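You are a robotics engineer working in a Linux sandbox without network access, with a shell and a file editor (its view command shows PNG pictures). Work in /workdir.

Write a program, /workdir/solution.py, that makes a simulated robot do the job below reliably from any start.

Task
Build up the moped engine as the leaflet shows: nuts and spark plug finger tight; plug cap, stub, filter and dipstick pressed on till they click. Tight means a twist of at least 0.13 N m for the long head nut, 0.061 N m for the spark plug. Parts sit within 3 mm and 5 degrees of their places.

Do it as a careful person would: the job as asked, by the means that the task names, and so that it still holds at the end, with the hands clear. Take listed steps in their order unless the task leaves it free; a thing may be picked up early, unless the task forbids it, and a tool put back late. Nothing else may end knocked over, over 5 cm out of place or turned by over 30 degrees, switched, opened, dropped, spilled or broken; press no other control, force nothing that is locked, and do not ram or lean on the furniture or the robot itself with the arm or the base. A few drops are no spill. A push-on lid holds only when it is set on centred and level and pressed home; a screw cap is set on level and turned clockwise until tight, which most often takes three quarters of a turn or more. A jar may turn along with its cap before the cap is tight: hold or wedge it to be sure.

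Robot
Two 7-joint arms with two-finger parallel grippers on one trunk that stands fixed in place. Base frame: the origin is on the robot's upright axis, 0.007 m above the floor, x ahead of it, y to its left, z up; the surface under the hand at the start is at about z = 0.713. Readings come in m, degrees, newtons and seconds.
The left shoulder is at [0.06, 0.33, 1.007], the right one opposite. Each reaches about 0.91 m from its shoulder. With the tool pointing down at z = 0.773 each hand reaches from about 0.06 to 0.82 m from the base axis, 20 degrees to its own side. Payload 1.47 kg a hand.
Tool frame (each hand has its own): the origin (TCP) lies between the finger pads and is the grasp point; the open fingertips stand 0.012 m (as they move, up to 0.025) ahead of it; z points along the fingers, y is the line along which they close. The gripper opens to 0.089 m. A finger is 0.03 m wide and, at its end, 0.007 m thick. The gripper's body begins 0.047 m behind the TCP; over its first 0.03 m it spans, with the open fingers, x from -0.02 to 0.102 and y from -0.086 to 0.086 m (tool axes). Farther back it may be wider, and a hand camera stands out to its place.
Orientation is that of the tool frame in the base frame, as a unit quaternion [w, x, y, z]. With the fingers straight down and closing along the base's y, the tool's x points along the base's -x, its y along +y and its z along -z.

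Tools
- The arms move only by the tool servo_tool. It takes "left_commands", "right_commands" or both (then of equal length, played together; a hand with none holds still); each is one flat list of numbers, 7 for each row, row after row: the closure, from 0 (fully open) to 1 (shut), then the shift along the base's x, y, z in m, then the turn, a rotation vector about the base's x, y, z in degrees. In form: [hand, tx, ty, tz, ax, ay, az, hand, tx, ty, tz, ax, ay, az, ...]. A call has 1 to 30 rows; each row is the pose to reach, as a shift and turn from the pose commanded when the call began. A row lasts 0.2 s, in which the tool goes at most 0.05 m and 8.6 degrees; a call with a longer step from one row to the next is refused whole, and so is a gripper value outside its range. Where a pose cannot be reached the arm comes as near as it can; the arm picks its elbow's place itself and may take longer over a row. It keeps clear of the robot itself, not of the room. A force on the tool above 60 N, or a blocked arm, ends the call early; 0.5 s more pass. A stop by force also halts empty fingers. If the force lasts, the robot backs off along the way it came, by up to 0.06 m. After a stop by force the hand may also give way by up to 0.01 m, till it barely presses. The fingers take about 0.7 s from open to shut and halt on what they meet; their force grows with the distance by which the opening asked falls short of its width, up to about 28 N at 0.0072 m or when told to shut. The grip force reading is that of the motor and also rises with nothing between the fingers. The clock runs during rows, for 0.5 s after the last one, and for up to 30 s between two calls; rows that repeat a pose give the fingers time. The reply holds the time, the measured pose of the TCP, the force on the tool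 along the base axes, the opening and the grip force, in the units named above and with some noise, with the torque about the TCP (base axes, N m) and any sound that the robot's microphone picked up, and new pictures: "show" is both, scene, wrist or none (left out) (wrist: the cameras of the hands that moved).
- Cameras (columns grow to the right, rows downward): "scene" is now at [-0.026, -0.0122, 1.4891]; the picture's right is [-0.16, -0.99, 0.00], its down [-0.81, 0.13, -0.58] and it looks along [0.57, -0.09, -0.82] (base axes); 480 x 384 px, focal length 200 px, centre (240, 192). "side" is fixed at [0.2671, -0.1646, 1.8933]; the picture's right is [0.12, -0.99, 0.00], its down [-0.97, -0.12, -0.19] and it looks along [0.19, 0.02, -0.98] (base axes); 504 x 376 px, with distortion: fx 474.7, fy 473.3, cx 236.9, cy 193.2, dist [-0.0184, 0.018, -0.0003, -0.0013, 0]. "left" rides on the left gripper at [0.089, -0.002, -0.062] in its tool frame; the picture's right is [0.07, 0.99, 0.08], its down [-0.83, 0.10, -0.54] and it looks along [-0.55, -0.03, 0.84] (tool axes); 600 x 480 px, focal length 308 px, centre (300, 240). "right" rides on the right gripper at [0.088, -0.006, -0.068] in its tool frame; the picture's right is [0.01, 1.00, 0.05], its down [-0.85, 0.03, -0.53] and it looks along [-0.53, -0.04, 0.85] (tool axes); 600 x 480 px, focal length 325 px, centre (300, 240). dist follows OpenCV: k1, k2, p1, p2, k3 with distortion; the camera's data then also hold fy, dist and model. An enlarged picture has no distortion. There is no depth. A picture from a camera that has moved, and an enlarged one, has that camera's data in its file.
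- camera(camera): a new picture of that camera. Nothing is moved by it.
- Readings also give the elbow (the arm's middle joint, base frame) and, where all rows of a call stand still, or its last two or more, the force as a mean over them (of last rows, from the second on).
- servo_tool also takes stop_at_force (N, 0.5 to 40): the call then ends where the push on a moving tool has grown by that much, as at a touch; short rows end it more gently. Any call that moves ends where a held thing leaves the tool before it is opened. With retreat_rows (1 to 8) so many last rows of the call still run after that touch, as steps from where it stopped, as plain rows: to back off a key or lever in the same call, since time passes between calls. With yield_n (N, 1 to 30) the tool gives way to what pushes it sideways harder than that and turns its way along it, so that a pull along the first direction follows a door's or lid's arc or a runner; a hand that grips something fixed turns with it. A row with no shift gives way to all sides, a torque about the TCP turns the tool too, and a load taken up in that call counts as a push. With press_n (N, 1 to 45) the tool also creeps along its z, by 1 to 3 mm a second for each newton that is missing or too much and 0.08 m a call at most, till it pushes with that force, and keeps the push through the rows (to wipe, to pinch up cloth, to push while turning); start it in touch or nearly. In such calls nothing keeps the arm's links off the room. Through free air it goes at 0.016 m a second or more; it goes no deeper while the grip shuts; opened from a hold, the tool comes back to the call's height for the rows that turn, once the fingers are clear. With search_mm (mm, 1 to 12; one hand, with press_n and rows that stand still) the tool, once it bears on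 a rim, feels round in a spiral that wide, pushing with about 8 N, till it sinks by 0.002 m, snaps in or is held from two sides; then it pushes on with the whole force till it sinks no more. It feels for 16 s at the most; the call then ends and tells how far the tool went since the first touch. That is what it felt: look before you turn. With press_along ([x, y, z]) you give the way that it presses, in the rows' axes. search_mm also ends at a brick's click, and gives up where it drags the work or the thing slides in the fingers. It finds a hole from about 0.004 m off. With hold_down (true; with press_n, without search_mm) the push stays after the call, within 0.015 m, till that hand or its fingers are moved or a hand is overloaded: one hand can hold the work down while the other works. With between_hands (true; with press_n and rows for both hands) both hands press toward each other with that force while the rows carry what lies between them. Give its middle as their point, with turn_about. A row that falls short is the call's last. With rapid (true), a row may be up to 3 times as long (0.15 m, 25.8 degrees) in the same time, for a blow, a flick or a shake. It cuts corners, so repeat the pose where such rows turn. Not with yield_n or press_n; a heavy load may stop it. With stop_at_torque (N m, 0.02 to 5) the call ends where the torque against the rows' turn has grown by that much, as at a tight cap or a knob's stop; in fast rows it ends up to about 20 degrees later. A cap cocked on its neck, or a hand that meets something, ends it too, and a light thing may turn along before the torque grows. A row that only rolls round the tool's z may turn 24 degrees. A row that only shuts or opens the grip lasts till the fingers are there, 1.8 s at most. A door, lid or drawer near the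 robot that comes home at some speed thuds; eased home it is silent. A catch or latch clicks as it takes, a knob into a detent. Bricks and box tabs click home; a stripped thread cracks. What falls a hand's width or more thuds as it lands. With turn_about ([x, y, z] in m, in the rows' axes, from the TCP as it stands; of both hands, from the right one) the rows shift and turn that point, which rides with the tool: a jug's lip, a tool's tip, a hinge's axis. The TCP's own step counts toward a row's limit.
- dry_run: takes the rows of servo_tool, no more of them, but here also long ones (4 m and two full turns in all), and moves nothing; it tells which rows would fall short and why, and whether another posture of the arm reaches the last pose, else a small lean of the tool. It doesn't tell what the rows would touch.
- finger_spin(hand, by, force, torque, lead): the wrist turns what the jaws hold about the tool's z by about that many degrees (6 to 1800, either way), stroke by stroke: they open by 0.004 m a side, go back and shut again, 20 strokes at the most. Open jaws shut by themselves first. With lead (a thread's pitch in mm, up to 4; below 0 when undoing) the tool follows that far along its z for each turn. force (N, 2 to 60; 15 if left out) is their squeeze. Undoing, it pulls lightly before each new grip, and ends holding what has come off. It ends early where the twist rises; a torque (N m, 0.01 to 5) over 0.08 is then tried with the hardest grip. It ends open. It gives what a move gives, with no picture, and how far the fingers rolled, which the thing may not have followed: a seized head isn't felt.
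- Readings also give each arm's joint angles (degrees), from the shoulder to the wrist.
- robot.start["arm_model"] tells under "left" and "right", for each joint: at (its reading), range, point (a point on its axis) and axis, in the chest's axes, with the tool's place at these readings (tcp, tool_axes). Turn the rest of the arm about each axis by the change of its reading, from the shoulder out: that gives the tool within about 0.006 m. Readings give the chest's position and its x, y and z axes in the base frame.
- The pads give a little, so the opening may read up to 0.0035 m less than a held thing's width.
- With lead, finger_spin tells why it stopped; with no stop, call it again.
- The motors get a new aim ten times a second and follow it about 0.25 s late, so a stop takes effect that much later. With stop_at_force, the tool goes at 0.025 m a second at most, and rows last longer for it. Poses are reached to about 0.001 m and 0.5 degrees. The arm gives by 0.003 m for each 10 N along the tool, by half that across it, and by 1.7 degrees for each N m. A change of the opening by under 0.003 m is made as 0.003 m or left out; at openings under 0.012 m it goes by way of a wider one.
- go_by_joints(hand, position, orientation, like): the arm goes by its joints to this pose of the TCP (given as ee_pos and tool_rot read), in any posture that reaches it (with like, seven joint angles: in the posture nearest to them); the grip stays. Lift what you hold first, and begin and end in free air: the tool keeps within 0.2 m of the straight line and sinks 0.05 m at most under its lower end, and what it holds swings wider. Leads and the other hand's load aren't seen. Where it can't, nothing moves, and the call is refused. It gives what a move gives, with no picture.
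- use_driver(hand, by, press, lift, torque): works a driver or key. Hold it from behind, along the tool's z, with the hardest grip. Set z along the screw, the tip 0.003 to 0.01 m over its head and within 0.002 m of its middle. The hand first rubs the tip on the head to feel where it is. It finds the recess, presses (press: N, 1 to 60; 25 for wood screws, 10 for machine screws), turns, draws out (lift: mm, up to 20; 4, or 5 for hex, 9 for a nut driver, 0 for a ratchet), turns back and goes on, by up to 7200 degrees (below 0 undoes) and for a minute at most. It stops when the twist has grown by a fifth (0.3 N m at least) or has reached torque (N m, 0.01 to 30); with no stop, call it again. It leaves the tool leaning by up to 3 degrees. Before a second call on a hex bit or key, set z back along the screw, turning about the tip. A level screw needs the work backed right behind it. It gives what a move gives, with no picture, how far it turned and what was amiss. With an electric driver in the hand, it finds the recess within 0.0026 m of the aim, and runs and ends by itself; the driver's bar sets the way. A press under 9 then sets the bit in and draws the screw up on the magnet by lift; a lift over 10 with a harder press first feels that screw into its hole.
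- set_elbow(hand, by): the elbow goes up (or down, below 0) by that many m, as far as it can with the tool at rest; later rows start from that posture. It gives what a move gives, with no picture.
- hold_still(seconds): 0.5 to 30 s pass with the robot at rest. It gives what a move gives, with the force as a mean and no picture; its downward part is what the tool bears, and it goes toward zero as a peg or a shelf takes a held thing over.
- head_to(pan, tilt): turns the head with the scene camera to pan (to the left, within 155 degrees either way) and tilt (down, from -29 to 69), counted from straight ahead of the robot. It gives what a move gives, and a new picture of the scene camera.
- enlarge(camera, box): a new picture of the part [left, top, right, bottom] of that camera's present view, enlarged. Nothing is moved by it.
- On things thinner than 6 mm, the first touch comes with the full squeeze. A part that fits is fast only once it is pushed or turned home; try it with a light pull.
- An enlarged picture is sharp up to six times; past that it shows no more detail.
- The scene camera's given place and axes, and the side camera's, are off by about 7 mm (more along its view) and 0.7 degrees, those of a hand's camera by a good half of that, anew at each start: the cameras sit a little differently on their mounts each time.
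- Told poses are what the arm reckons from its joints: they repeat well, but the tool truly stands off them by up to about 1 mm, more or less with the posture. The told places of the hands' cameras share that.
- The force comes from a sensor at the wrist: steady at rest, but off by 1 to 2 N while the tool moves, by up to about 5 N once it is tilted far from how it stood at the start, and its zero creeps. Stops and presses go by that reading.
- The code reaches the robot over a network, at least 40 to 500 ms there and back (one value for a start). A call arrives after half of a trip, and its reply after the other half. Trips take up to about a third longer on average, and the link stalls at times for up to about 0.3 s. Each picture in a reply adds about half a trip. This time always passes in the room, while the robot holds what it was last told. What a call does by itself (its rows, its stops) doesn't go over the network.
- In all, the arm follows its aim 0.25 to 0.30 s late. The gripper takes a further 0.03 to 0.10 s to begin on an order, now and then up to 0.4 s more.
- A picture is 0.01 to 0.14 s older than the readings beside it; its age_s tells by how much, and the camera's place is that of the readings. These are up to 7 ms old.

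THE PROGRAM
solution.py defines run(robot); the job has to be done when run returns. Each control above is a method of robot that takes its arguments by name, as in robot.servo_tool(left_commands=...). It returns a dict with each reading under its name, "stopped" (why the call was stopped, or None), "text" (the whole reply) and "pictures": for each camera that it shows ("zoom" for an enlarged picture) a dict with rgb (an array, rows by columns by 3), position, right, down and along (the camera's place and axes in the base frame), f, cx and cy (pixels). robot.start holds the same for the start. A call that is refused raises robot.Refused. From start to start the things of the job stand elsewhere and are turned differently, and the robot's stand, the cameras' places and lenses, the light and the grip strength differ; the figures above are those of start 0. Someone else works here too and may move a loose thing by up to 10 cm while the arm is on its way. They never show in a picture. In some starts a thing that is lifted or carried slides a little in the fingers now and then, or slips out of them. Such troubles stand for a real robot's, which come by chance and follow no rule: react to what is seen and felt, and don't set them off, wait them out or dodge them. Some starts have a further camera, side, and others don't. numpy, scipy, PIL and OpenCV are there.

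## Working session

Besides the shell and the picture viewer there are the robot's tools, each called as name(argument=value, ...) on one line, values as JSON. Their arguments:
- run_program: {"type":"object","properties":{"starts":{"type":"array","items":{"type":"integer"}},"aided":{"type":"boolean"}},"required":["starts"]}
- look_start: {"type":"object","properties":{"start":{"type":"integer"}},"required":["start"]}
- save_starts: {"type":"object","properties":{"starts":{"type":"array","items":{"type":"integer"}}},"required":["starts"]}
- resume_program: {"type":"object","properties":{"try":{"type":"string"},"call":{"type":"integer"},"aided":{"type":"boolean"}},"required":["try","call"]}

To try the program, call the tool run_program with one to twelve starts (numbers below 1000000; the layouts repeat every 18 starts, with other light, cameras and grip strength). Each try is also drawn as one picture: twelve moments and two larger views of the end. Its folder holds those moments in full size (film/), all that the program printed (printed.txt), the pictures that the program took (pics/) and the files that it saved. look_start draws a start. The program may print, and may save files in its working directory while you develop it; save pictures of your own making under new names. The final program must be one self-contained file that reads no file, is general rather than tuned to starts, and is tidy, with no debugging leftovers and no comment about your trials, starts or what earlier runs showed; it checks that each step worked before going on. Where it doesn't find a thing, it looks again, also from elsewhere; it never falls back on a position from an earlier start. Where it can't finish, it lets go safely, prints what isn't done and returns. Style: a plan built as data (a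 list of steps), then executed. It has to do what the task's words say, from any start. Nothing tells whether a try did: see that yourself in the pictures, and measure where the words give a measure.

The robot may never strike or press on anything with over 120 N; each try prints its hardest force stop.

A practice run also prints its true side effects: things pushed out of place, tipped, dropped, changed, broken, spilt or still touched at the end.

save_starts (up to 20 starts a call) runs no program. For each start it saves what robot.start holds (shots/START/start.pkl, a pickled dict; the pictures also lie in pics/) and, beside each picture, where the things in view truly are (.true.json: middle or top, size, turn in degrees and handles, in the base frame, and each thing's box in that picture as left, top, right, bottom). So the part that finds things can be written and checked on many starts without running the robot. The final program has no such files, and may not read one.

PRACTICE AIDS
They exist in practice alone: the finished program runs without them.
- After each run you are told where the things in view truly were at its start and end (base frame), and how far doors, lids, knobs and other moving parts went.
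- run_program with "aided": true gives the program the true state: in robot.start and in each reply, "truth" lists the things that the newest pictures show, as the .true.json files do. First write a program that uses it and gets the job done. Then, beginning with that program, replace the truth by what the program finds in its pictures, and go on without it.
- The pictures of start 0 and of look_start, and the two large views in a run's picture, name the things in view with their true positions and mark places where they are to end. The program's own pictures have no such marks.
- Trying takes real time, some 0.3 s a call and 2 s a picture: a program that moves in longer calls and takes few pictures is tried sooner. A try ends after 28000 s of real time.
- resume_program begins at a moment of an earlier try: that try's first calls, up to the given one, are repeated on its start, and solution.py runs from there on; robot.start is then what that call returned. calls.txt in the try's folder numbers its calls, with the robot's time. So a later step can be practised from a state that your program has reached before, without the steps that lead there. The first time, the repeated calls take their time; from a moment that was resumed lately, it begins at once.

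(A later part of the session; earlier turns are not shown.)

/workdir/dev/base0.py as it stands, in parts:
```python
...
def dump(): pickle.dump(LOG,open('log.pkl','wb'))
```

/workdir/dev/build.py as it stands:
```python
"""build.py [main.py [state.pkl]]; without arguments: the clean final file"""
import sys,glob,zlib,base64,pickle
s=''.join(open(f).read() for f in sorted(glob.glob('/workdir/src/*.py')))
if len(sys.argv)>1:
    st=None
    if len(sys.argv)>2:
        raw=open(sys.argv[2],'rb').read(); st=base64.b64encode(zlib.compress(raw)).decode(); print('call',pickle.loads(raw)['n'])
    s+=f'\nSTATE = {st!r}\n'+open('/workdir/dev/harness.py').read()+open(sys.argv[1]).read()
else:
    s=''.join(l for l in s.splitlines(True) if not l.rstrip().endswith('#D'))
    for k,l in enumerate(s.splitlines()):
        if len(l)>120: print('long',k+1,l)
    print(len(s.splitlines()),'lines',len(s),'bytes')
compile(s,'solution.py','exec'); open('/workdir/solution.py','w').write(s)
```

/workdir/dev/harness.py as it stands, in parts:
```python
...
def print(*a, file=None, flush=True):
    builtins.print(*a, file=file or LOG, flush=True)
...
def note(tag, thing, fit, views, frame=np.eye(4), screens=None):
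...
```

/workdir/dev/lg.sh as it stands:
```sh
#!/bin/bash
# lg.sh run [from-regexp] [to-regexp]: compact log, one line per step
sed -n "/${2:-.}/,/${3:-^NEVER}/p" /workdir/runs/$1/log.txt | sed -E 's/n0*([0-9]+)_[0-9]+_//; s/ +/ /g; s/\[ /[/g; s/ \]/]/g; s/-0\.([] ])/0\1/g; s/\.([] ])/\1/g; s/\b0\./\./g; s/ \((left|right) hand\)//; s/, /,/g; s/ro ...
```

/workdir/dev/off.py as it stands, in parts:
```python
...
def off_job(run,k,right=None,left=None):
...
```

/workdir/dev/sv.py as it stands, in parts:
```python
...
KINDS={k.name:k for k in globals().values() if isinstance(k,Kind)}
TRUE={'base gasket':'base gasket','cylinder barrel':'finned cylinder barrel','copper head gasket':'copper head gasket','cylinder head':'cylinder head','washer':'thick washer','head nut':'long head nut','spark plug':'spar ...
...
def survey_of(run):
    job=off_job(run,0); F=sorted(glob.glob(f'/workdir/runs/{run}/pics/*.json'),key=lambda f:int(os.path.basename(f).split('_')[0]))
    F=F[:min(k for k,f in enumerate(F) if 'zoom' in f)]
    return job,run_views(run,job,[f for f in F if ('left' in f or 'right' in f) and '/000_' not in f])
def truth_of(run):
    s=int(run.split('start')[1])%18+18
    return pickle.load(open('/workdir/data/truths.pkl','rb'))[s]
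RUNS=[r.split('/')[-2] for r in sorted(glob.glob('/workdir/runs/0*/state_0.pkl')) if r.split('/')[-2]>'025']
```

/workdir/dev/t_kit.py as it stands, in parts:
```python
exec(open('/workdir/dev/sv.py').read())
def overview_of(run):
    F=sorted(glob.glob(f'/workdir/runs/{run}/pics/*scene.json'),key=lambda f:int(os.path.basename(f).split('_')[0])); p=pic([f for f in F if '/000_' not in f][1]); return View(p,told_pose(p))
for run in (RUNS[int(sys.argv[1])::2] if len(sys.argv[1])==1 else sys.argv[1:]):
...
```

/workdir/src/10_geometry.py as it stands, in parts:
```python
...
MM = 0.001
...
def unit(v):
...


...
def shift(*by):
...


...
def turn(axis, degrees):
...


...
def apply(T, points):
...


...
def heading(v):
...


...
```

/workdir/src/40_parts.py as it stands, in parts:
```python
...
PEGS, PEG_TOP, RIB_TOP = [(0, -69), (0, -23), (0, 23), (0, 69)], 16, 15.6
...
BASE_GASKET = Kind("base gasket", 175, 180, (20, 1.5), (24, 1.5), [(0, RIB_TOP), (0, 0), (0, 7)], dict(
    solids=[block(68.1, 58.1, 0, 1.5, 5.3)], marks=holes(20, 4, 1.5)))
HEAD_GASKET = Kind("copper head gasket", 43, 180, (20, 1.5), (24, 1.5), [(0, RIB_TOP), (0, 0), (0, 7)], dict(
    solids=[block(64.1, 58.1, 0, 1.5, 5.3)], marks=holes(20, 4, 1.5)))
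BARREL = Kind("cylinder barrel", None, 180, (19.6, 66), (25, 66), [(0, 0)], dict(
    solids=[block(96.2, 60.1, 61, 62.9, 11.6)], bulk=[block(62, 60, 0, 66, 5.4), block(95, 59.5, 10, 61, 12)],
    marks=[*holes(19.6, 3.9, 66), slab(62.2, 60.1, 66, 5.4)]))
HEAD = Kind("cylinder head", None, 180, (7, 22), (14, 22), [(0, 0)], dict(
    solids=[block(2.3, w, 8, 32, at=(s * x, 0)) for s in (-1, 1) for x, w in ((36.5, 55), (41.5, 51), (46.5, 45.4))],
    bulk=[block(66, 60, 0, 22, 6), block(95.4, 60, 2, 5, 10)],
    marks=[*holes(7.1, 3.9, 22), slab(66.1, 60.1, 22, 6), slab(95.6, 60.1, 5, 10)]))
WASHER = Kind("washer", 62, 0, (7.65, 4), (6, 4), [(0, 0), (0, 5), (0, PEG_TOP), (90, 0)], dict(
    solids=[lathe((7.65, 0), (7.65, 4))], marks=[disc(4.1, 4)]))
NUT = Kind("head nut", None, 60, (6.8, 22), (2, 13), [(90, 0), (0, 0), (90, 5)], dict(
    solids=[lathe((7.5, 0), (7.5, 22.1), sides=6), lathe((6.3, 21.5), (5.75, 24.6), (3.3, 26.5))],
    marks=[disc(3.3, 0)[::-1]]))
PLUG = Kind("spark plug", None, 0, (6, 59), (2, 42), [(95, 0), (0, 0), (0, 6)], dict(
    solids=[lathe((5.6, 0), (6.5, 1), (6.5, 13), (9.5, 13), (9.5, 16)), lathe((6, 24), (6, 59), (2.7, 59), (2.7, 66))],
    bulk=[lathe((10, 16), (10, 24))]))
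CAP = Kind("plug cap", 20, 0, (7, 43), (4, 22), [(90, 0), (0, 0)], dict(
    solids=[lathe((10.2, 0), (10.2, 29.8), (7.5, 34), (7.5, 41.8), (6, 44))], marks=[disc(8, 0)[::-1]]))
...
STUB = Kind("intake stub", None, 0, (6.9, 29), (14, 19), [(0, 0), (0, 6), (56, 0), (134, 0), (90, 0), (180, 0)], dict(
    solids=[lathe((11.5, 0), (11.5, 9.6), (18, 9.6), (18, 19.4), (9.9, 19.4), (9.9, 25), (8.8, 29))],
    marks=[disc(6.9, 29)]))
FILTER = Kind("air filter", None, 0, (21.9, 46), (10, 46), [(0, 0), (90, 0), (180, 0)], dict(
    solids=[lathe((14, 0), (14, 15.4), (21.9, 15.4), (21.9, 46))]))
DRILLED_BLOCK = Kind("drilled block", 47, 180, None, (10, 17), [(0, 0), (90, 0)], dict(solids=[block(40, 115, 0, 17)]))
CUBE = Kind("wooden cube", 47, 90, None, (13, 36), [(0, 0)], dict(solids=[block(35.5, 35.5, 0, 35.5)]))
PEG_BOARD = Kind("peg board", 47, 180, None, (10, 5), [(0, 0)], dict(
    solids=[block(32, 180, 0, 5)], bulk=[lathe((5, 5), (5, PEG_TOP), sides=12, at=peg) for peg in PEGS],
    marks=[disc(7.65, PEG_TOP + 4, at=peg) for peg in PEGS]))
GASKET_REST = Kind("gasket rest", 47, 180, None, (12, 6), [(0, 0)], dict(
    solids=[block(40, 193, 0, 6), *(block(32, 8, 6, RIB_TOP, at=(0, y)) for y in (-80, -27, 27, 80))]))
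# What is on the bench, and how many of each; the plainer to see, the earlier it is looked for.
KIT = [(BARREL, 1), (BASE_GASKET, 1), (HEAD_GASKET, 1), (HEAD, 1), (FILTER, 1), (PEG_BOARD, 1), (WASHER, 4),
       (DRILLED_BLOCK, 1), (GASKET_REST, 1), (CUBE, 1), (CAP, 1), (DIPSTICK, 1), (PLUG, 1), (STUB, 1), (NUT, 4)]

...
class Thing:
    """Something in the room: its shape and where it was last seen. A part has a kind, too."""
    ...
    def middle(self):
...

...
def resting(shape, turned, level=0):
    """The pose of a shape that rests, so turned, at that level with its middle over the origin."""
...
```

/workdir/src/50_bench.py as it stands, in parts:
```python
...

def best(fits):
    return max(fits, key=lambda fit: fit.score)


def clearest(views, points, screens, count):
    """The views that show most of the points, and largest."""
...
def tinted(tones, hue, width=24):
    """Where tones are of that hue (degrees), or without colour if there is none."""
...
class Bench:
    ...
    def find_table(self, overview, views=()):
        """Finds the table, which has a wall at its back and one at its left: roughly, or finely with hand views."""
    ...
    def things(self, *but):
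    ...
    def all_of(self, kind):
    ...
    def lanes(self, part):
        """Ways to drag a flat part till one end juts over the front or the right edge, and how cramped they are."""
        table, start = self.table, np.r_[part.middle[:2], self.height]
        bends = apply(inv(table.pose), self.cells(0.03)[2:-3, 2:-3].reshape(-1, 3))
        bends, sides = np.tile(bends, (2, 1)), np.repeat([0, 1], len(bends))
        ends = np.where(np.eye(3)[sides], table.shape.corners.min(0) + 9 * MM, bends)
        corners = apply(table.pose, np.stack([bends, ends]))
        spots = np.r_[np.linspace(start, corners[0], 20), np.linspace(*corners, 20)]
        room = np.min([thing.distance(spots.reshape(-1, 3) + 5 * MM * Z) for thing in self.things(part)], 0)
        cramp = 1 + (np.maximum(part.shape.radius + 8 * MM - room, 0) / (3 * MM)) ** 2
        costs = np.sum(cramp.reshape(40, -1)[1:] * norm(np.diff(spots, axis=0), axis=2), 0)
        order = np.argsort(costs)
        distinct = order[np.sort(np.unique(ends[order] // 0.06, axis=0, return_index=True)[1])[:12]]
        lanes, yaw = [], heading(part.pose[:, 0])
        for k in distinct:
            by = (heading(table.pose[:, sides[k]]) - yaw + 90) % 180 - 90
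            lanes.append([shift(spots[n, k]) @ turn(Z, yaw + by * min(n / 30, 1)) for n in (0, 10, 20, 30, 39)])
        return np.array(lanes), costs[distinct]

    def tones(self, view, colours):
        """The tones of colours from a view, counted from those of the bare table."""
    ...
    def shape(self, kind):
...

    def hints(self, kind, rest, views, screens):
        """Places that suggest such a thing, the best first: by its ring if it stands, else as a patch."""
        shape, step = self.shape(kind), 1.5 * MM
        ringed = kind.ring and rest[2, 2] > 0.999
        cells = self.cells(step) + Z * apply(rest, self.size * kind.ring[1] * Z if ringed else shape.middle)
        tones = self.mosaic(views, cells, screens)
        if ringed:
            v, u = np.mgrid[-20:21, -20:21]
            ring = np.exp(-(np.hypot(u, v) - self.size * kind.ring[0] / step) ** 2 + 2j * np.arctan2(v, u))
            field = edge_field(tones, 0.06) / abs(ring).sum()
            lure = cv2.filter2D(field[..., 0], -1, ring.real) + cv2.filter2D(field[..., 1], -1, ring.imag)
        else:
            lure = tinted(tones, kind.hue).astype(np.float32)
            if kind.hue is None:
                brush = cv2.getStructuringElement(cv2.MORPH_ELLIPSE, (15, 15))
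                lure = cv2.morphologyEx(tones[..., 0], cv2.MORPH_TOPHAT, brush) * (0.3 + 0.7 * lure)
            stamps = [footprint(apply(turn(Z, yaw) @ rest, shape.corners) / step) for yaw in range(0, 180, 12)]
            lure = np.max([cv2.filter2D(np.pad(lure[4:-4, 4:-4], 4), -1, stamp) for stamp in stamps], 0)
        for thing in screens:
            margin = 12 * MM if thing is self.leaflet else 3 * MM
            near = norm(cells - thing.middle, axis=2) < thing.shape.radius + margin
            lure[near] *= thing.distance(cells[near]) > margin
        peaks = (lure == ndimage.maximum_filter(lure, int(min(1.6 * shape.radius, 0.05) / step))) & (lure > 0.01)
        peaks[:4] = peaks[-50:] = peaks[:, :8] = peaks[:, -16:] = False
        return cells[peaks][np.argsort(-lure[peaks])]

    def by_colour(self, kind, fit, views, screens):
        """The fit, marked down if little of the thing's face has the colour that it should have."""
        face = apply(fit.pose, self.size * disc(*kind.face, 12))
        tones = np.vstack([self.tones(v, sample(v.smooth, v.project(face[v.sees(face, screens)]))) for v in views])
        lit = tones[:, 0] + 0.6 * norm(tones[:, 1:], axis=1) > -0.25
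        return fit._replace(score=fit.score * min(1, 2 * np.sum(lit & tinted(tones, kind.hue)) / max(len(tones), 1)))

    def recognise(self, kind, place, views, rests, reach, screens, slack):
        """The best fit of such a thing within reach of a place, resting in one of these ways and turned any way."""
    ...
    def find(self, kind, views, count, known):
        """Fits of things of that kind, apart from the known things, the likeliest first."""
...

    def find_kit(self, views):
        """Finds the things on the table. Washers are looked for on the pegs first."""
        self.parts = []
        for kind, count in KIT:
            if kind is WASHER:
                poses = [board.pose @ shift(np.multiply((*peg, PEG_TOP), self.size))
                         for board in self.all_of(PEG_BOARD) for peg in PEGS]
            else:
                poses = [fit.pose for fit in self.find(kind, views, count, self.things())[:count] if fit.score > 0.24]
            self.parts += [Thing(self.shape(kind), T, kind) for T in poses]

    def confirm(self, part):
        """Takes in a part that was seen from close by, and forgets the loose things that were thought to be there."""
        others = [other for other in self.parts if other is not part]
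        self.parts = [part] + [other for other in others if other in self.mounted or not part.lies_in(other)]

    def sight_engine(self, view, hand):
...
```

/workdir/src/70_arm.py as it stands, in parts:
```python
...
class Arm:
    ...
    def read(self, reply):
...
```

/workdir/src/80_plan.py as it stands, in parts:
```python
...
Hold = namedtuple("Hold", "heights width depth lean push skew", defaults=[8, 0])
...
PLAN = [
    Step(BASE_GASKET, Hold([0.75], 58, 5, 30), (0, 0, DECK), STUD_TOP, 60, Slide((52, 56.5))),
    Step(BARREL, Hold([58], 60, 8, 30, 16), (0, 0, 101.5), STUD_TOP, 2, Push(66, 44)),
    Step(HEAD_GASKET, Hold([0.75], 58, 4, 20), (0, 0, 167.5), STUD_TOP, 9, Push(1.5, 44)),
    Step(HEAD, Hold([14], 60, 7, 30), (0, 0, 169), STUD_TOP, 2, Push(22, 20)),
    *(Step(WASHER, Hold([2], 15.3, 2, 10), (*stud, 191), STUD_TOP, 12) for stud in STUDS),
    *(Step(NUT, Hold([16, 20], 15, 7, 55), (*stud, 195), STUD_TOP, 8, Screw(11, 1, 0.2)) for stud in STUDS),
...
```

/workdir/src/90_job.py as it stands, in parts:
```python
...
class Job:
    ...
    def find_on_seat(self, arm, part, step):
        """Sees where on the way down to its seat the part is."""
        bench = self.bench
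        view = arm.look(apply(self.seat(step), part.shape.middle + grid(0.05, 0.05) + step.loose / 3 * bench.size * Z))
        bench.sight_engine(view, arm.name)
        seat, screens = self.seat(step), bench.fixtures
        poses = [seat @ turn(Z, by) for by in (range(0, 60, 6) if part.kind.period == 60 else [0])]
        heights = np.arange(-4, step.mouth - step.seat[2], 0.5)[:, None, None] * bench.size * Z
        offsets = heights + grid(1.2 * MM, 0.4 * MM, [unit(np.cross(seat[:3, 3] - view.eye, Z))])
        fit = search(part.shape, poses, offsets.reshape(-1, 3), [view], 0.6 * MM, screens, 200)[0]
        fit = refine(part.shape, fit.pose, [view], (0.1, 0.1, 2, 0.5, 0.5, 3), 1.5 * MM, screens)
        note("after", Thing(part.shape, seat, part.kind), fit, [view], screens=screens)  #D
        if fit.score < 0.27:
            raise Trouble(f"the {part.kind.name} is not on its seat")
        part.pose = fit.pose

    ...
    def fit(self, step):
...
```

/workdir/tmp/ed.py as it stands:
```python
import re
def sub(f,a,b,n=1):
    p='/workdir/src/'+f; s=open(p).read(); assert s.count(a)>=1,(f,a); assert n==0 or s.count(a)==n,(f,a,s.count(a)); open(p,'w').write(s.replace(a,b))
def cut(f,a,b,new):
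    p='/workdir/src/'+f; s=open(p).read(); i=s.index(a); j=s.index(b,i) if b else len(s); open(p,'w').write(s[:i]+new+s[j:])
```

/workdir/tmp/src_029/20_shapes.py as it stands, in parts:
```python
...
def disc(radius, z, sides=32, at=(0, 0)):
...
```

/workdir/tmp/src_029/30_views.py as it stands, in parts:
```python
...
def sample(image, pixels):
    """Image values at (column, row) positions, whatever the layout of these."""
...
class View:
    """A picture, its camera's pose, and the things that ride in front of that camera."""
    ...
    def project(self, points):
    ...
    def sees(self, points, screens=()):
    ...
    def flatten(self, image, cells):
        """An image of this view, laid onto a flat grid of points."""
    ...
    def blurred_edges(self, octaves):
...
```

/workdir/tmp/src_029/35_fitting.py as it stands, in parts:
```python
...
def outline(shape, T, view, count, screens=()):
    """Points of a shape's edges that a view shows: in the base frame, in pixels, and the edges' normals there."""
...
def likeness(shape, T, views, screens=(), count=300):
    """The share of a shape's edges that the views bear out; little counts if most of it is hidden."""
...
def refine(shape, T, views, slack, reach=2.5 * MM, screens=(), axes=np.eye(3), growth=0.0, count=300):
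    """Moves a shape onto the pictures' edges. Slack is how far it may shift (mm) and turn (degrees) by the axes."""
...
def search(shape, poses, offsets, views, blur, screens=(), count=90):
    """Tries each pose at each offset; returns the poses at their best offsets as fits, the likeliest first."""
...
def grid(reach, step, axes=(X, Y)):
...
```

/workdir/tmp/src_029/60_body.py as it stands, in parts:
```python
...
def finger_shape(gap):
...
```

View /workdir/tmp/a.png

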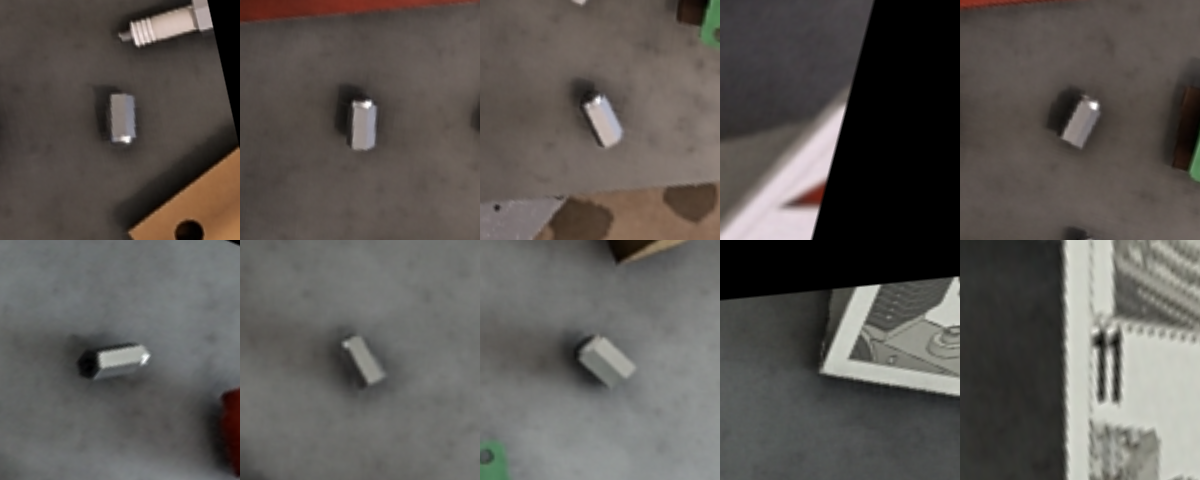

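```bash
cd /workdir && cat > tmp/q4.py <<'E'
exec(open('/workdir/dev/t_kit.py').read().split('for run in')[0])
run='027_start45'
job,V=survey_of(run); b=job.bench; O=overview_of(run); b.parts=[p for p in b.parts if p.kind is not NUT]; b.find_table(O,V)
c=np.array([.433,-.454,b.height+.0065]); sh=b.shape(NUT); rest=resting(sh,turn(Y,90))
H=b.hints(NUT,rest,V,b.things()); print([(k,((h-c)[:2]*1e3).round()) for k,h in enumerate(H) if norm((h-c)[:2])<.03]); print(H[:14,:2].round(2).tolist())
near=clearest(V,c+grid(.015,.015),b.things(),6); print(b.recognise(NUT,c,near,[rest],.008,b.things(),(3,3,1,0,0,8)).score)
cells=c+np.mgrid[.05:-.05:-.0005,.05:-.05:-.0005,:1][...,0].transpose(1,2,0)
row=np.hstack([v.flatten(v.rgb,cells) for v in near]); row=np.pad(row,((0,0),(0,1200-row.shape[1]),(0,0)))
ims=[]
for v in [O]+clearest(V,apply(b.leaflet.pose,b.leaflet.shape.corners),(),2):
    im=v.rgb.copy()
    for u,w in outline(b.leaflet.shape,b.leaflet.pose,v,1500)[1]: cv2.circle(im,(int(u),int(w)),1,(255,0,255))
    ims.append(cv2.resize(im,(400,320)))
cv2.imwrite('/workdir/tmp/a.png',np.vstack([row,np.hstack(ims)])[...,::-1])
T=pickle.load(open('/workdir/data/truths.pkl','rb'))
print(sorted(round(min(np.hypot(t['centre'][0]-.06,t['centre'][1]-s) for s in(.33,-.33)),2) for tr in T.values() for t in tr if t['name'] in TRUE.values())[-8:])
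E
OMP_NUM_THREADS=1 python tmp/q4.py
```

```text
[(16, array([-4., -5.]))]
[[0.95, 0.25], [0.89, 0.25], [0.76, -0.3], [0.73, -0.49], [0.57, -0.41], [0.62, -0.26], [0.44, -0.16], [0.45, -0.09], [0.54, -0.29], [0.69, -0.34], [0.54, -0.31], [0.51, -0.25], [0.37, -0.32], [0.43, -0.31]]
0.159909114234672
[np.float64(0.7), np.float64(0.7), np.float64(0.7), np.float64(0.7), np.float64(0.71), np.float64(0.72), np.float64(0.74), np.float64(0.75)]
```

View /workdir/tmp/a.png

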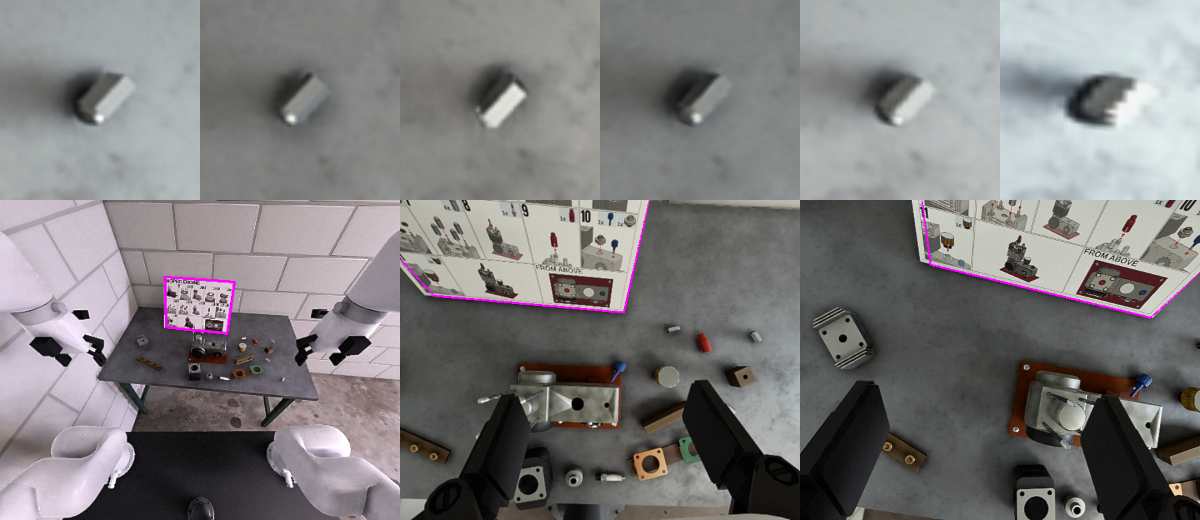

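```bash
cd /workdir && cat > tmp/e1.py <<'E'
exec(open('/workdir/tmp/ed.py').read())
f='50_bench.py'
cut(f,'    def find_kit','    def confirm','''    def find_kit(self, views):
        """Finds the things on the table: the washers by the board that they are on, the gasket rest by its load."""
        self.parts = []
        for kind, count in KIT:
            if kind is WASHER:
                poses = [board.pose @ shift(np.multiply((*peg, PEG_TOP), self.size))
                         for board in self.all_of(PEG_BOARD) for peg in PEGS]
            elif kind is GASKET_REST:
                load = [part.middle[:2] for part in self.parts if part.is_flat and part.bottom > self.height + 0.01]
                poses = [shift(*(a + b) / 2, self.height) @ turn(Z, heading(a - b) + 90)
                         for a, b in itertools.combinations(load, 2)]
            else:
                poses = [fit.pose for fit in self.find(kind, views, count, self.things())[:count] if fit.score > 0.24]
            self.parts += [Thing(self.shape(kind), T, kind) for T in poses]

''')
sub(f,'''        peaks[:4] = peaks[-50:] = peaks[:, :8] = peaks[:, -16:] = False
''','''        peaks &= np.hypot(cells[..., 0] - SHOULDER[0], abs(cells[..., 1]) - SHOULDER[1]) < REACH
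        peaks[:4] = peaks[-16:] = peaks[:, :4] = peaks[:, -16:] = False
''')
sub(f,'''def best(fits):''','''SHOULDER, REACH = (0.06, 0.33), 0.81


def best(fits):''')
sub('40_parts.py','''KIT = [(BARREL, 1), (BASE_GASKET, 1), (HEAD_GASKET, 1), (HEAD, 1), (FILTER, 1), (PEG_BOARD, 1), (WASHER, 4),
       (DRILLED_BLOCK, 1), (GASKET_REST, 1), (CUBE, 1), (CAP, 1)''','''KIT = [(BARREL, 1), (BASE_GASKET, 1), (HEAD_GASKET, 1), (GASKET_REST, 1), (HEAD, 1), (FILTER, 1), (PEG_BOARD, 1),
       (WASHER, 4), (DRILLED_BLOCK, 1), (CUBE, 1), (CAP, 1)''')
E
python tmp/e1.py; cat > tmp/q5.py <<'E'
exec(open('/workdir/dev/t_kit.py').read().split('for run in')[0])
import textwrap
src=open('/workdir/src/50_bench.py').read(); src=textwrap.dedent(src[src.index('    def hints'):src.index('    def by_colour')])
old="cv2.morphologyEx(tones[..., 0], cv2.MORPH_TOPHAT, brush)"
VAR={}
for n,e in dict(top=old,both="np.maximum("+old+",0.6*cv2.morphologyEx(tones[..., 0], cv2.MORPH_BLACKHAT, brush))",grad="cv2.morphologyEx(tones[..., 0], cv2.MORPH_GRADIENT, np.ones((5,5)))").items():
    exec(src.replace(old,e)); VAR[n]=hints
for run in RUNS[int(sys.argv[1])::2]:
    job,V=survey_of(run); b=job.bench; truth=truth_of(run); b.parts=[]; cache=f'/workdir/tmp/kit_{run}.pkl'
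    if not os.path.exists(cache):
        b.find_table(overview_of(run),V); KIT[:]=[k for k in KIT if k[0] is not NUT]; b.find_kit(V); pickle.dump((b.table.pose,[(p.kind.name,p.pose) for p in b.parts]),open(cache,'wb'))
    b.table.pose,P=pickle.load(open(cache,'rb')); b.parts=[Thing(b.shape(KINDS[n]),T,KINDS[n]) for n,T in P]; out=run[-2:]
    for kind,tilt in((NUT,90),(PLUG,95)):
        if kind is PLUG: b.parts=[p for p in b.parts if p.kind not in(PLUG,STUB)]
        C=[np.array(t['centre']) for t in truth if t['name']==TRUE[kind.name] and t['tilt']>45]; rest=resting(b.shape(kind),turn(Y,tilt))
        for n,h in VAR.items():
            H=h(b,kind,rest,V,b.things()); D=[norm((H-c)[:,:2],axis=1) for c in C]
            if C: out+=f' {n} {max(d.argmin() for d in D)}/{max(d.min() for d in D)*1e3:.0f}'
        S=[]
        for c in C:
            near=clearest(V,c+grid(.015,.015),b.things(),6); f=b.recognise(kind,c,near,[rest],.008,b.things(),(3,3,1,0,0,8)); S.append((round(f.score*100),round(100*likeness(b.shape(kind),f.pose,near,b.things()))))
        out+=f' {min(S,default=0)} |'
    print(out,flush=True); View.blurred_edges.cache_clear()
E
OMP_NUM_THREADS=1 nohup dev/two.sh tmp/q5.py > /dev/null 2>&1 &
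sleep 575; cat tmp/o1 tmp/o2
```

```text
21 top 3/2 both 3/4 grad 6/3 (41, 41) | top 0/15 both 23/99 grad 0/11 (38, 38) |
25 top 4/6 both 4/5 grad 4/7 (49, 49) | top 0/12 both 0/6 grad 0/5 (58, 58) |
31 top 3/3 both 4/4 grad 6/7 (39, 39) | top 0/3 both 0/4 grad 0/3 (54, 54) |
38 top 3/6 both 5/3 grad 4/5 (51, 51) | top 0/7 both 0/1 grad 0/3 (53, 53) |
36 top 3/3 both 3/4 grad 3/4 (42, 42) | top 0/2 both 0/4 grad 0/0 (51, 51) |
39 top 3/3 both 3/4 grad 9/4 (48, 48) | top 0/13 both 0/4 grad 0/13 (46, 46) |
41 top 3/8 both 3/4 grad 4/4 (48, 48) | top 0/2 both 0/2 grad 0/1 (49, 49) |
46 top 3/4 both 5/4 grad 7/4 (46, 46) | top 0/2 both 0/2 grad 0/2 (49, 49) |
49 top 3/3 both 3/5 grad 3/6 (47, 47) | top 0/3 both 0/5 grad 0/4 (56, 56) |
55 top 5/4 both 7/5 grad 9/6 (46, 46) | top 0/1 both 0/3 grad 0/2 (55, 55) |
58 top 3/3 both 3/3 grad 4/3 (47, 47) | top 0/3 both 0/3 grad 0/5 (56, 56) |
24 top 5/4 both 3/4 grad 3/6 (47, 47) | top 0/3 both 0/1 grad 0/1 (51, 51) |
29 top 5/3 both 4/6 grad 4/7 (47, 47) | top 0/11 both 0/5 grad 0/6 (52, 52) |
34 top 3/5 both 3/5 grad 3/3 (48, 48) | top 0/3 both 0/5 grad 0/2 (52, 52) |
44 top 3/4 both 3/3 grad 3/2 (50, 50) | top 0/2 both 0/2 grad 0/3 (54, 54) |
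37 top 6/3 both 8/6 grad 16/8 (36, 36) | top 0/2 both 0/2 grad 0/2 (48, 48) |
40 top 3/4 both 3/4 grad 6/3 (47, 47) | top 0/2 both 0/1 grad 0/3 (58, 58) |
45 top 13/7 both 4/9 grad 7/8 (16, 41) | top 0/2 both 0/6 grad 0/3 (57, 57) |
48 top 3/11 both 3/5 grad 4/6 (49, 49) | top 3/4 both 0/4 grad 0/8 (48, 48) |
54 top 3/5 both 3/4 grad 3/9 (37, 37) | top 0/4 both 0/4 grad 0/4 (52, 52) |
57 top 3/5 both 3/3 grad 10/3 (45, 45) | top 0/16 both 26/114 grad 0/10 (46, 46) |
59 top 3/5 both 3/4 grad 3/5 (51, 51) | top 0/3 both 0/4 grad 0/2 (49, 49) |
```

```bash
cd /workdir && cat > tmp/e1.py <<'E'
exec(open('/workdir/tmp/ed.py').read())
f='50_bench.py'
sub(f,'''                lure = cv2.morphologyEx(tones[..., 0], cv2.MORPH_TOPHAT, brush) * (0.3 + 0.7 * lure)
''','''                light, dark = (cv2.morphologyEx(sign * tones[..., 0], cv2.MORPH_TOPHAT, brush) for sign in (1, -1))
                lure = np.maximum(light, 0.5 * dark) * (0.3 + 0.7 * lure)
''')
sub(f,"peaks[:4] = peaks[-16:] = peaks[:, :4] = peaks[:, -16:] = False","peaks[-16:] = peaks[:, -16:] = False")
sub(f,"axis=1) > -0.25","axis=1) > -0.4")
E
python tmp/e1.py; cat dev/state.py; cat > tmp/q6.py <<'E'
exec(open('/workdir/dev/sv.py').read())
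def load_note(f):
    d=pickle.load(open(f,'rb')); d['V']=[View(v,v['camera'],[Thing(finger_shape(round(v['gap'],4)),v['tool'])]) for v in d['views']]; return d
for run in RUNS:
    job=None; pos=[]; neg=[]
    for f in sorted(glob.glob(f'/workdir/runs/{run}/n*after.pkl')):
        d=load_note(f)
        if d['kind']!='washer': continue
        job=job or off_job(run,0); b=job.bench; b.engine.pose=d['engine']; b.mounted=[Thing(b.shape(KINDS[n]),T,KINDS[n]) for n,T in d['mounted']]; view=d['V'][0]; sh=b.shape(WASHER)
        for k in range(len(b.mounted),8):
            seat=job.seat(PLAN[k]); heights = np.arange(-4, 16.5, 0.5)[:, None, None] * b.size * Z
            offsets = heights + grid(1.2 * MM, 0.4 * MM, [unit(np.cross(seat[:3, 3] - view.eye, Z))])
            fit = search(sh, [seat], offsets.reshape(-1, 3), [view], 0.6 * MM, b.fixtures, 200)[0]
            fit = refine(sh, fit.pose, [view], (0.1, 0.1, 2, 0.5, 0.5, 3), 1.5 * MM, b.fixtures)
            face=apply(fit.pose,b.size*np.r_[disc(6,4,24),disc(7.7,2,24)]); face=face[view.sees(face,b.fixtures+[Thing(sh,fit.pose)])]
            if not len(face): continue
            t=b.tones(view,sample(view.smooth,view.project(face)))
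            (pos if k==len(b.mounted) else neg).append((round(fit.score*100),round(100*b.by_colour(WASHER,fit,[view],b.fixtures).score/fit.score),round(100*tinted(t,62).mean())))
    if pos: print(run[-2:],str(pos).replace(' ',''),'neg',np.max(neg,0),flush=True)
E
OMP_NUM_THREADS=1 python tmp/q6.py
```

```text
exec(open('/workdir/dev/load.py').read())
KINDS={k.name:k for k in globals().values() if isinstance(k,Kind)}
def load_views(s):
    d=wide_data(s); c=d['log'][0]; ov=View(c,told_pose(c))
    V=[mkview(s,c) for c in d['log'] if c['tag']=='survey']
    for v in V: v.screens=[Thing(finger_shape(v.c['gap']),v.tool)]
    return d,ov,V
24 [(78,100,100),(69,100,93),(79,100,94),(71,100,97)] neg [32  0  0]
25 [(74,100,97),(74,100,94),(74,100,100),(76,100,89)] neg [39  0  0]
29 [(73,100,97),(78,100,100),(77,100,100),(77,100,100)] neg [48  0  0]
34 [(72,100,100),(76,100,89),(72,100,100),(68,100,97)] neg [47  0  0]
38 [(74,100,97),(72,100,92),(74,100,89),(74,100,97)] neg [39  0  0]
44 [(80,100,97),(68,100,97),(78,100,100),(70,100,100)] neg [37  0  0]
45 [(67,100,100),(86,100,96),(70,100,100),(65,100,86)] neg [38  0  0]
54 [(70,100,91),(79,100,100),(71,100,91),(79,100,100),(89,100,100),(58,100,100)] neg [44  0  0]
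55 [(66,100,100),(69,100,97)] neg [40  0  0]
57 [(72,100,97),(73,100,97),(65,100,92),(76,100,100)] neg [37  0  0]
63 [(79,100,100),(80,100,97),(82,100,97),(75,100,92)] neg [49  0  0]
64 [(72,100,97),(63,100,86),(68,100,95),(63,100,94)] neg [38  0  0]
67 [(77,100,100),(81,100,91),(77,100,97),(81,100,92)] neg [46  0  0]
```

```bash
cd /workdir && pkill -f q5.py; cat > tmp/e1.py <<'E'
exec(open('/workdir/tmp/ed.py').read())
sub('90_job.py','''        note("after", Thing''','''        if part.kind.hue:
            fit = bench.by_colour(part.kind, fit, [view], screens)
        note("after", Thing''')
sub('80_plan.py',"Hold([2], 15.3, 2, 10)","Hold([2], 15.3, 3, 10)")
E
python tmp/e1.py; python dev/build.py; python -m pyflakes solution.py 2>&1 | head; python dev/build.py dev/m_first.py; cat dev/fake.py | head -50
```

```text
1903 lines 97810 bytes
python3.13: No module named pyflakes
exec(open('/workdir/dev/state.py').read())
class Fake:
    class Refused(Exception): pass
    def __init__(s,start): s.start=start
def fake_job(s):
    d=wide_data(s); job=Job(Fake(d['start'])); b0=pickle.load(open(f'/workdir/data/bench_{s}.pkl','rb')); b=job.bench
    for k in('table','walls','leaflet','size'): setattr(b,k,getattr(b0,k))
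    b.engine=Thing(Shape(**ENGINE,size=b.size),b0.engine.pose)
    b.parts=[Thing(b.shape(KINDS[n]),T,KINDS[n]) for n,T in pickle.load(open(f'/workdir/data/parts_{s}.pkl','rb'))]
    for a in job.arms:
        def swing(goal,a=a):
            a.joints=goal; a.tool=a.chain.forward(goal[None])[0][0]; a.swings+=1
        a.swing=swing; a.swings=0
    return job
```

```bash
cd /workdir && echo 'def run(robot):
    job = begin(robot); steps(job, 5)' > dev/m_x.py && python dev/build.py dev/m_x.py
```

```text
(no output)
```

run_program(starts=[59,64], aided=true)

```text
start 59: the program ran to its end; ended at 464 s after 218 calls; force stops 0; side effects: none; picture: runs/032_start59/film.png
truly, at the start (base frame, m): base gasket middle [0.325, 0.4, 0.734], turned -88.0 degrees; finned cylinder barrel middle [0.525, 0.297, 0.749], turned 117.0 degrees; copper head gasket middle [0.353, 0.303, 0.734], turned -76.0 degrees; cylinder head middle [0.55, 0.458, 0.733], turned -18.0 degrees; thick washer middle [0.381, -0.114, 0.734], turned 120.0 degrees; thick washer middle [0.379, -0.157, 0.734], turned -90.0 degrees; thick washer middle [0.378, -0.201, 0.734], turned -82.0 degrees; thick washer middle [0.377, -0.244, 0.734], turned 70.0 degrees; long head nut middle [0.329, 0.162, 0.724], turned -172.0 degrees; long head nut middle [0.318, -0.007, 0.724], turned -134.0 degrees; long head nut middle [0.43, -0.276, 0.724], turned 137.0 degrees; long head nut middle [0.313, -0.203, 0.724], turned 50.0 degrees; spark plug middle [0.366, 0.061, 0.725], turned -144.0 degrees; spark plug cap middle [0.464, -0.314, 0.727], turned -8.0 degrees; intake stub middle [0.559, -0.33, 0.731], turned -89.0 degrees; air filter middle [0.6, 0.04, 0.739], turned 58.0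 degrees
truly, at the end (base frame, m): base gasket middle [0.491, 0.165, 0.813], turned 93.0 degrees; finned cylinder barrel middle [0.49, 0.165, 0.845], turned 93.0 degrees; copper head gasket middle [0.491, 0.165, 0.876], turned -87.0 degrees; cylinder head middle [0.491, 0.165, 0.892], turned -86.0 degrees; thick washer middle [0.381, -0.114, 0.734], turned 120.0 degrees; thick washer middle [0.379, -0.157, 0.734], turned -90.0 degrees; thick washer middle [0.378, -0.201, 0.734], turned -82.0 degrees; thick washer middle [0.468, 0.187, 0.9], turned 104.0 degrees; long head nut middle [0.329, 0.162, 0.724], turned -172.0 degrees; long head nut middle [0.318, -0.007, 0.724], turned -134.0 degrees; long head nut middle [0.43, -0.276, 0.724], turned 137.0 degrees; long head nut middle [0.313, -0.203, 0.724], turned 50.0 degrees; spark plug middle [0.366, 0.061, 0.725], turned -144.0 degrees; spark plug cap middle [0.464, -0.314, 0.727], turned -8.0 degrees; intake stub middle [0.559, -0.33, 0.731], turned -89.0 degrees; air filter middle [0.6, 0.04, 0.739], turned 58.0 degrees

start 64: the program ran to its end; ended at 408 s after 203 calls; force stops 0; side effects: none; picture: runs/032_start64/film.png
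truly, at the start (base frame, m): base gasket middle [0.442, 0.165, 0.736], turned -48.0 degrees; finned cylinder barrel middle [0.7, 0.463, 0.75], turned -159.0 degrees; copper head gasket middle [0.418, 0.268, 0.736], turned -90.0 degrees; cylinder head middle [0.665, 0.283, 0.734], turned 6.0 degrees; thick washer middle [0.475, -0.198, 0.736], turned 66.0 degrees; thick washer middle [0.477, -0.241, 0.736], turned -101.0 degrees; thick washer middle [0.48, -0.284, 0.736], turned -104.0 degrees; thick washer middle [0.481, -0.328, 0.736], turned 105.0 degrees; long head nut middle [0.458, 0.076, 0.725], turned 89.0 degrees; long head nut middle [0.544, -0.104, 0.725], turned -151.0 degrees; long head nut middle [0.72, 0.093, 0.725], turned 18.0 degrees; long head nut middle [0.777, -0.373, 0.725], turned -97.0 degrees; spark plug middle [0.738, -0.182, 0.727], turned 88.0 degrees; spark plug cap middle [0.531, -0.292, 0.729], turned 141.0 degrees; intake stub middle [0.77, -0.091, 0.733], turned -79.0 degrees; air filter middle [0.483, -0.033, 0.741], turned -37.0 degrees
truly, at the end (base frame, m): base gasket middle [0.628, 0.033, 0.814], turned -83.0 degrees; finned cylinder barrel middle [0.628, 0.034, 0.846], turned 95.0 degrees; copper head gasket middle [0.628, 0.034, 0.877], turned -85.0 degrees; cylinder head middle [0.628, 0.034, 0.893], turned -85.0 degrees; thick washer middle [0.475, -0.198, 0.736], turned 66.0 degrees; thick washer middle [0.477, -0.241, 0.736], turned -101.0 degrees; thick washer middle [0.48, -0.284, 0.736], turned -104.0 degrees; thick washer middle [0.606, 0.054, 0.901], turned 37.0 degrees; long head nut middle [0.458, 0.076, 0.725], turned 89.0 degrees; long head nut middle [0.544, -0.104, 0.725], turned -151.0 degrees; long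 head nut middle [0.72, 0.093, 0.725], turned 18.0 degrees; long head nut middle [0.777, -0.373, 0.725], turned -97.0 degrees; spark plug middle [0.738, -0.182, 0.727], turned 88.0 degrees; spark plug cap middle [0.531, -0.292, 0.729], turned 141.0 degrees; intake stub middle [0.77, -0.091, 0.733], turned -79.0 degrees; air filter middle [0.483, -0.033, 0.741], turned -37.0 degrees
```

```bash
cd /workdir && dev/lg.sh 032_start59; dev/lg.sh 032_start64
```

```text
[49] F;felt engine 1.2;camera off -1.5;camera off -.7;survey 50 101.8 .946 [.49 .1654 .7181] 21;
STEP 0 base gasket call 50 t 101.8 real 134;locate .98 [-.1 -.6 0];plan ((.48),'left',20,20);hover .95;gripped 58.0 [0 -.4 .4];[65] go_by_joints REFUSED;[66] go_by_joints REFUSED;grip .93 [.3 .2 .4] [-.1 -.5 0];engine .82 [-.1 .3 -.4];low 43.5 felt [.3 .1 43.1];grip .86 [.2 -.1 -.2] [.1 .3 0];engine .64 [-1.1 -.4 -.5];engine .66 [-1.2 -.1 -.3];[86] F;shoved 12 [.1 .3 37.1];shoved 20 [.3 .2 36.7];shoved 28 [0 -.1 30.3];shoved 36 [-.4 .1 2];shoved 45 [0 .2 1.3];eased [-4.1 -2.3 .7];engine .70 [-1.6 -.2 -.1];after .56 [0 .2 2.1] .6;
STEP 1 cylinder barrel call 97 t 232.4 real 261;locate .95 [.1 -.4 0];plan ((.05),'left',0,0);hover .94;gripped 59.9 [-.4 -.2 -.4];grip .89 [.4 -.9 -.1] [0 0 0];engine .75 [.2 -.4 -.3];[118] F;low -3.5 felt [.3 -.2 3.7];grip .79 [-.1 0 -.2] [.2 -.1 .1];pushed [.3 -.2 1.7];engine .72 [.2 -.4 -.1];after .87 [.8 -.1 1.6] .8;[126] F;shoved 12 [1.4 -.4 1.4];eased [.1 -.1 1.4];engine .71 [.2 -.3 .1];after .85 [.8 -.1 1.5] .8;
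STEP 2 copper head gasket call 130 t 304.4 real 345;locate .97 [.1 -.7 0];plan ((.46),'right',20,20);hover .96;gripped 58.0 [.1 0 -.1];grip .91 [.2 0 .4] [-.7 -.2 -.3];engine .83 [.5 -.3 1.4];low 4.0 felt [-.1 -.3 4];grip .86 [0 0 -.1] [-.2 -1 -.1];engine .60 [.6 -1.3 -.7];after .92 [.3 -.1 2] .7;[160] F;shoved 12 [.5 .3 1.7];shoved 20 [.8 -.1 -.1];[163] the held thing left the tool;eased [-.1 -.3 .8];engine .76 [0 -.5 .1];after .89 [1.2 -.1 -.3] .4;
STEP 3 cylinder head call 166 t 378.9 real 447;locate .90 [.1 -.6 0];plan ((.08),'left',0,0);hover .86;gripped 59.9 [-.3 .3 .2];grip .71 [-.2 -.2 0] [.1 -.5 .1];engine .75 [.1 -.9 1.2];[183] F;low -3.5 felt [.6 .5 -1.5];grip .69 [-.3 -.1 .2] [-.3 -.1 -.2];engine .72 [.1 -.3 -.1];after .83 [.7 -.1 .4] .3;[190] F;eased [.4 0 -.1];engine .70 [-.1 -.5 -.1];after .84 [.7 -.1 .4] .3;
STEP 4 washer call 193 t 429.8 real 529;locate .78 [1 .7 0];plan ((.2),'left',10,10);hover .58;gripped 14.3 [.3 0 -.1];grip .76 [.7 -.3 -.5] [.5 2.8 0];engine .71 [.2 -.3 .3];low 10.5 felt [-.8 0 10.6];grip .83 [.3 -.3 -.5] [.4 .5 .1];engine .70 [.1 -.2 -.1];after .76 [-.2 0 1.1] .3;DONE 216 463.9;
[53] F;felt engine -1.1;camera off -2.0;camera off 1.7;survey 54 106.2 .938 [.6268 .0323 .7193] 21;
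STEP 0 base gasket call 54 t 106.2 real 153;locate .91 [.9 1.2 0];plan ((.27),'left',0,0);hover .75;gripped 58.0 [.2 0 .8];grip .79 [.8 .2 -1.6] [0 -.3 -.1];engine .67 [.2 .6 1.1];[74] F;low 36.5 felt [.6 0 40.2];grip .72 [.1 .1 -.1] [-.1 0 0];engine .57 [1.2 .3 .7];engine .72 [1.3 .6 .8];[86] F;shoved 12 [.6 -.8 15.4];shoved 20 [.8 -1 .6];eased [.3 -.5 .8];engine .55 [1.5 .3 .7];after .63 [-.6 -.1 .1] .1;
STEP 1 cylinder barrel call 94 t 212.6 real 251;locate .90 [1.3 .9 0];plan ((.39),'left',10,10);hover .92;gripped 60.0 [0 -.2 -.3];grip .84 [-.3 0 0] [0 -.2 .1];engine .66 [-.3 .8 1.3];[112] F;low -3.5 felt [.6 .2 19.7];grip .74 [.4 0 .1] [0 .1 0];pushed [1 0 -.3];engine .58 [.6 .7 1.4];after .75 [0 .1 1.2] .4;[120] F;eased [.1 -.1 -.2];engine .58 [.5 .6 1.1];after .76 [0 .1 1.1] .4;
STEP 2 copper head gasket call 123 t 274.2 real 323;locate .90 [1.2 .1 0];plan ((.32),'left',10,10);hover .92;gripped 58.0 [-.2 0 .2];grip .88 [.3 -.1 -.2] [-.1 0 -.1];engine .79 [.4 1.4 1.8];low 4.0 felt [0 -.2 4.1];grip .85 [0 -.1 .1] [-.1 0 0];engine .73 [.3 .6 1.2];after .87 [-.4 0 1.5] .3;[148] F;eased [.6 -.1 .2];engine .72 [.5 .4 1.5];after .88 [-.4 .1 1.2] .3;
STEP 3 cylinder head call 151 t 323.9 real 387;locate .85 [1.1 .5 0];plan ((.2),'left',10,10);hover .77;gripped 60.0 [-.1 .2 .1];grip .72 [.3 -.1 -.1] [-.1 -.4 .1];engine .77 [.1 1.4 1.5];[169] F;low -3.5 felt [.6 -.4 0];grip .69 [.1 0 .1] [-.1 0 -.1];engine .62 [.4 .6 1];after .76 [0 .1 1.3] .2;[176] F;eased [.5 .4 .3];engine .61 [.6 .6 1.1];after .72 [0 .1 1.4] .2;
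STEP 4 washer call 179 t 373.3 real 475;locate .84 [-.2 -1.3 0];plan ((.23),'right',10,10);hover .62;gripped 14.9 [.4 .2 -.2];grip .72 [1 .1 1.6] [-.2 1.8 .1];engine .63 [1 .8 .3];low 8.5 felt [0 -.3 8.4];grip .76 [-.5 -.2 .4] [0 -.1 0];engine .65 [.9 .8 .3];after .66 [.3 -.1 -.8] .3;DONE 203 408.4;
```

```bash
cd /workdir && echo 'def run(robot):
    job = begin(robot); DEV["n"] = 128; job.last = job.arms[1]; job.arms[1].park(); steps(job, 3)' > dev/m_x.py && python dev/build.py dev/m_x.py runs/027_start41/state_0.pkl
```

```text
call 44
```

resume_program(try="027_start41", call=127, aided=true)

```text
start 41: the program ran to its end; ended at 771 s after 304 calls; force stops 1, the hardest at 80 N; side effects: none; picture: runs/033_start41/film.png
truly, at the start (base frame, m): base gasket middle [0.325, 0.4, 0.734], turned -88.0 degrees; finned cylinder barrel middle [0.525, 0.297, 0.749], turned 117.0 degrees; copper head gasket middle [0.353, 0.303, 0.734], turned -76.0 degrees; cylinder head middle [0.55, 0.458, 0.733], turned -18.0 degrees; thick washer middle [0.381, -0.114, 0.734], turned 120.0 degrees; thick washer middle [0.379, -0.157, 0.734], turned -90.0 degrees; thick washer middle [0.378, -0.201, 0.734], turned -82.0 degrees; thick washer middle [0.377, -0.244, 0.734], turned 70.0 degrees; long head nut middle [0.329, 0.162, 0.724], turned -172.0 degrees; long head nut middle [0.318, -0.007, 0.724], turned -134.0 degrees; long head nut middle [0.43, -0.276, 0.724], turned 137.0 degrees; long head nut middle [0.313, -0.203, 0.724], turned 50.0 degrees; spark plug middle [0.365, 0.063, 0.725], turned -144.0 degrees; spark plug cap middle [0.464, -0.314, 0.727], turned -8.0 degrees; intake stub middle [0.559, -0.33, 0.731], turned -89.0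 degrees; air filter middle [0.6, 0.04, 0.739], turned 58.0 degrees
truly, at the end (base frame, m): base gasket middle [0.415, 0.288, 0.718], turned -3.0 degrees; finned cylinder barrel middle [0.525, 0.297, 0.749], turned 117.0 degrees; copper head gasket middle [0.353, 0.303, 0.734], turned -76.0 degrees; cylinder head middle [0.55, 0.458, 0.733], turned -18.0 degrees; thick washer middle [0.381, -0.114, 0.734], turned 120.0 degrees; thick washer middle [0.379, -0.157, 0.734], turned -90.0 degrees; thick washer middle [0.378, -0.201, 0.734], turned -82.0 degrees; thick washer middle [0.377, -0.244, 0.734], turned 70.0 degrees; long head nut middle [0.329, 0.162, 0.724], turned -172.0 degrees; long head nut middle [0.318, -0.007, 0.724], turned -134.0 degrees; long head nut middle [0.43, -0.276, 0.724], turned 137.0 degrees; long head nut middle [0.313, -0.203, 0.724], turned 50.0 degrees; spark plug middle [0.365, 0.063, 0.725], turned -144.0 degrees; spark plug cap middle [0.464, -0.314, 0.727], turned -8.0 degrees; intake stub middle [0.559, -0.33, 0.731], turned -89.0 degrees; air filter middle [0.6, 0.04, 0.739], turned 58.0 degrees
```

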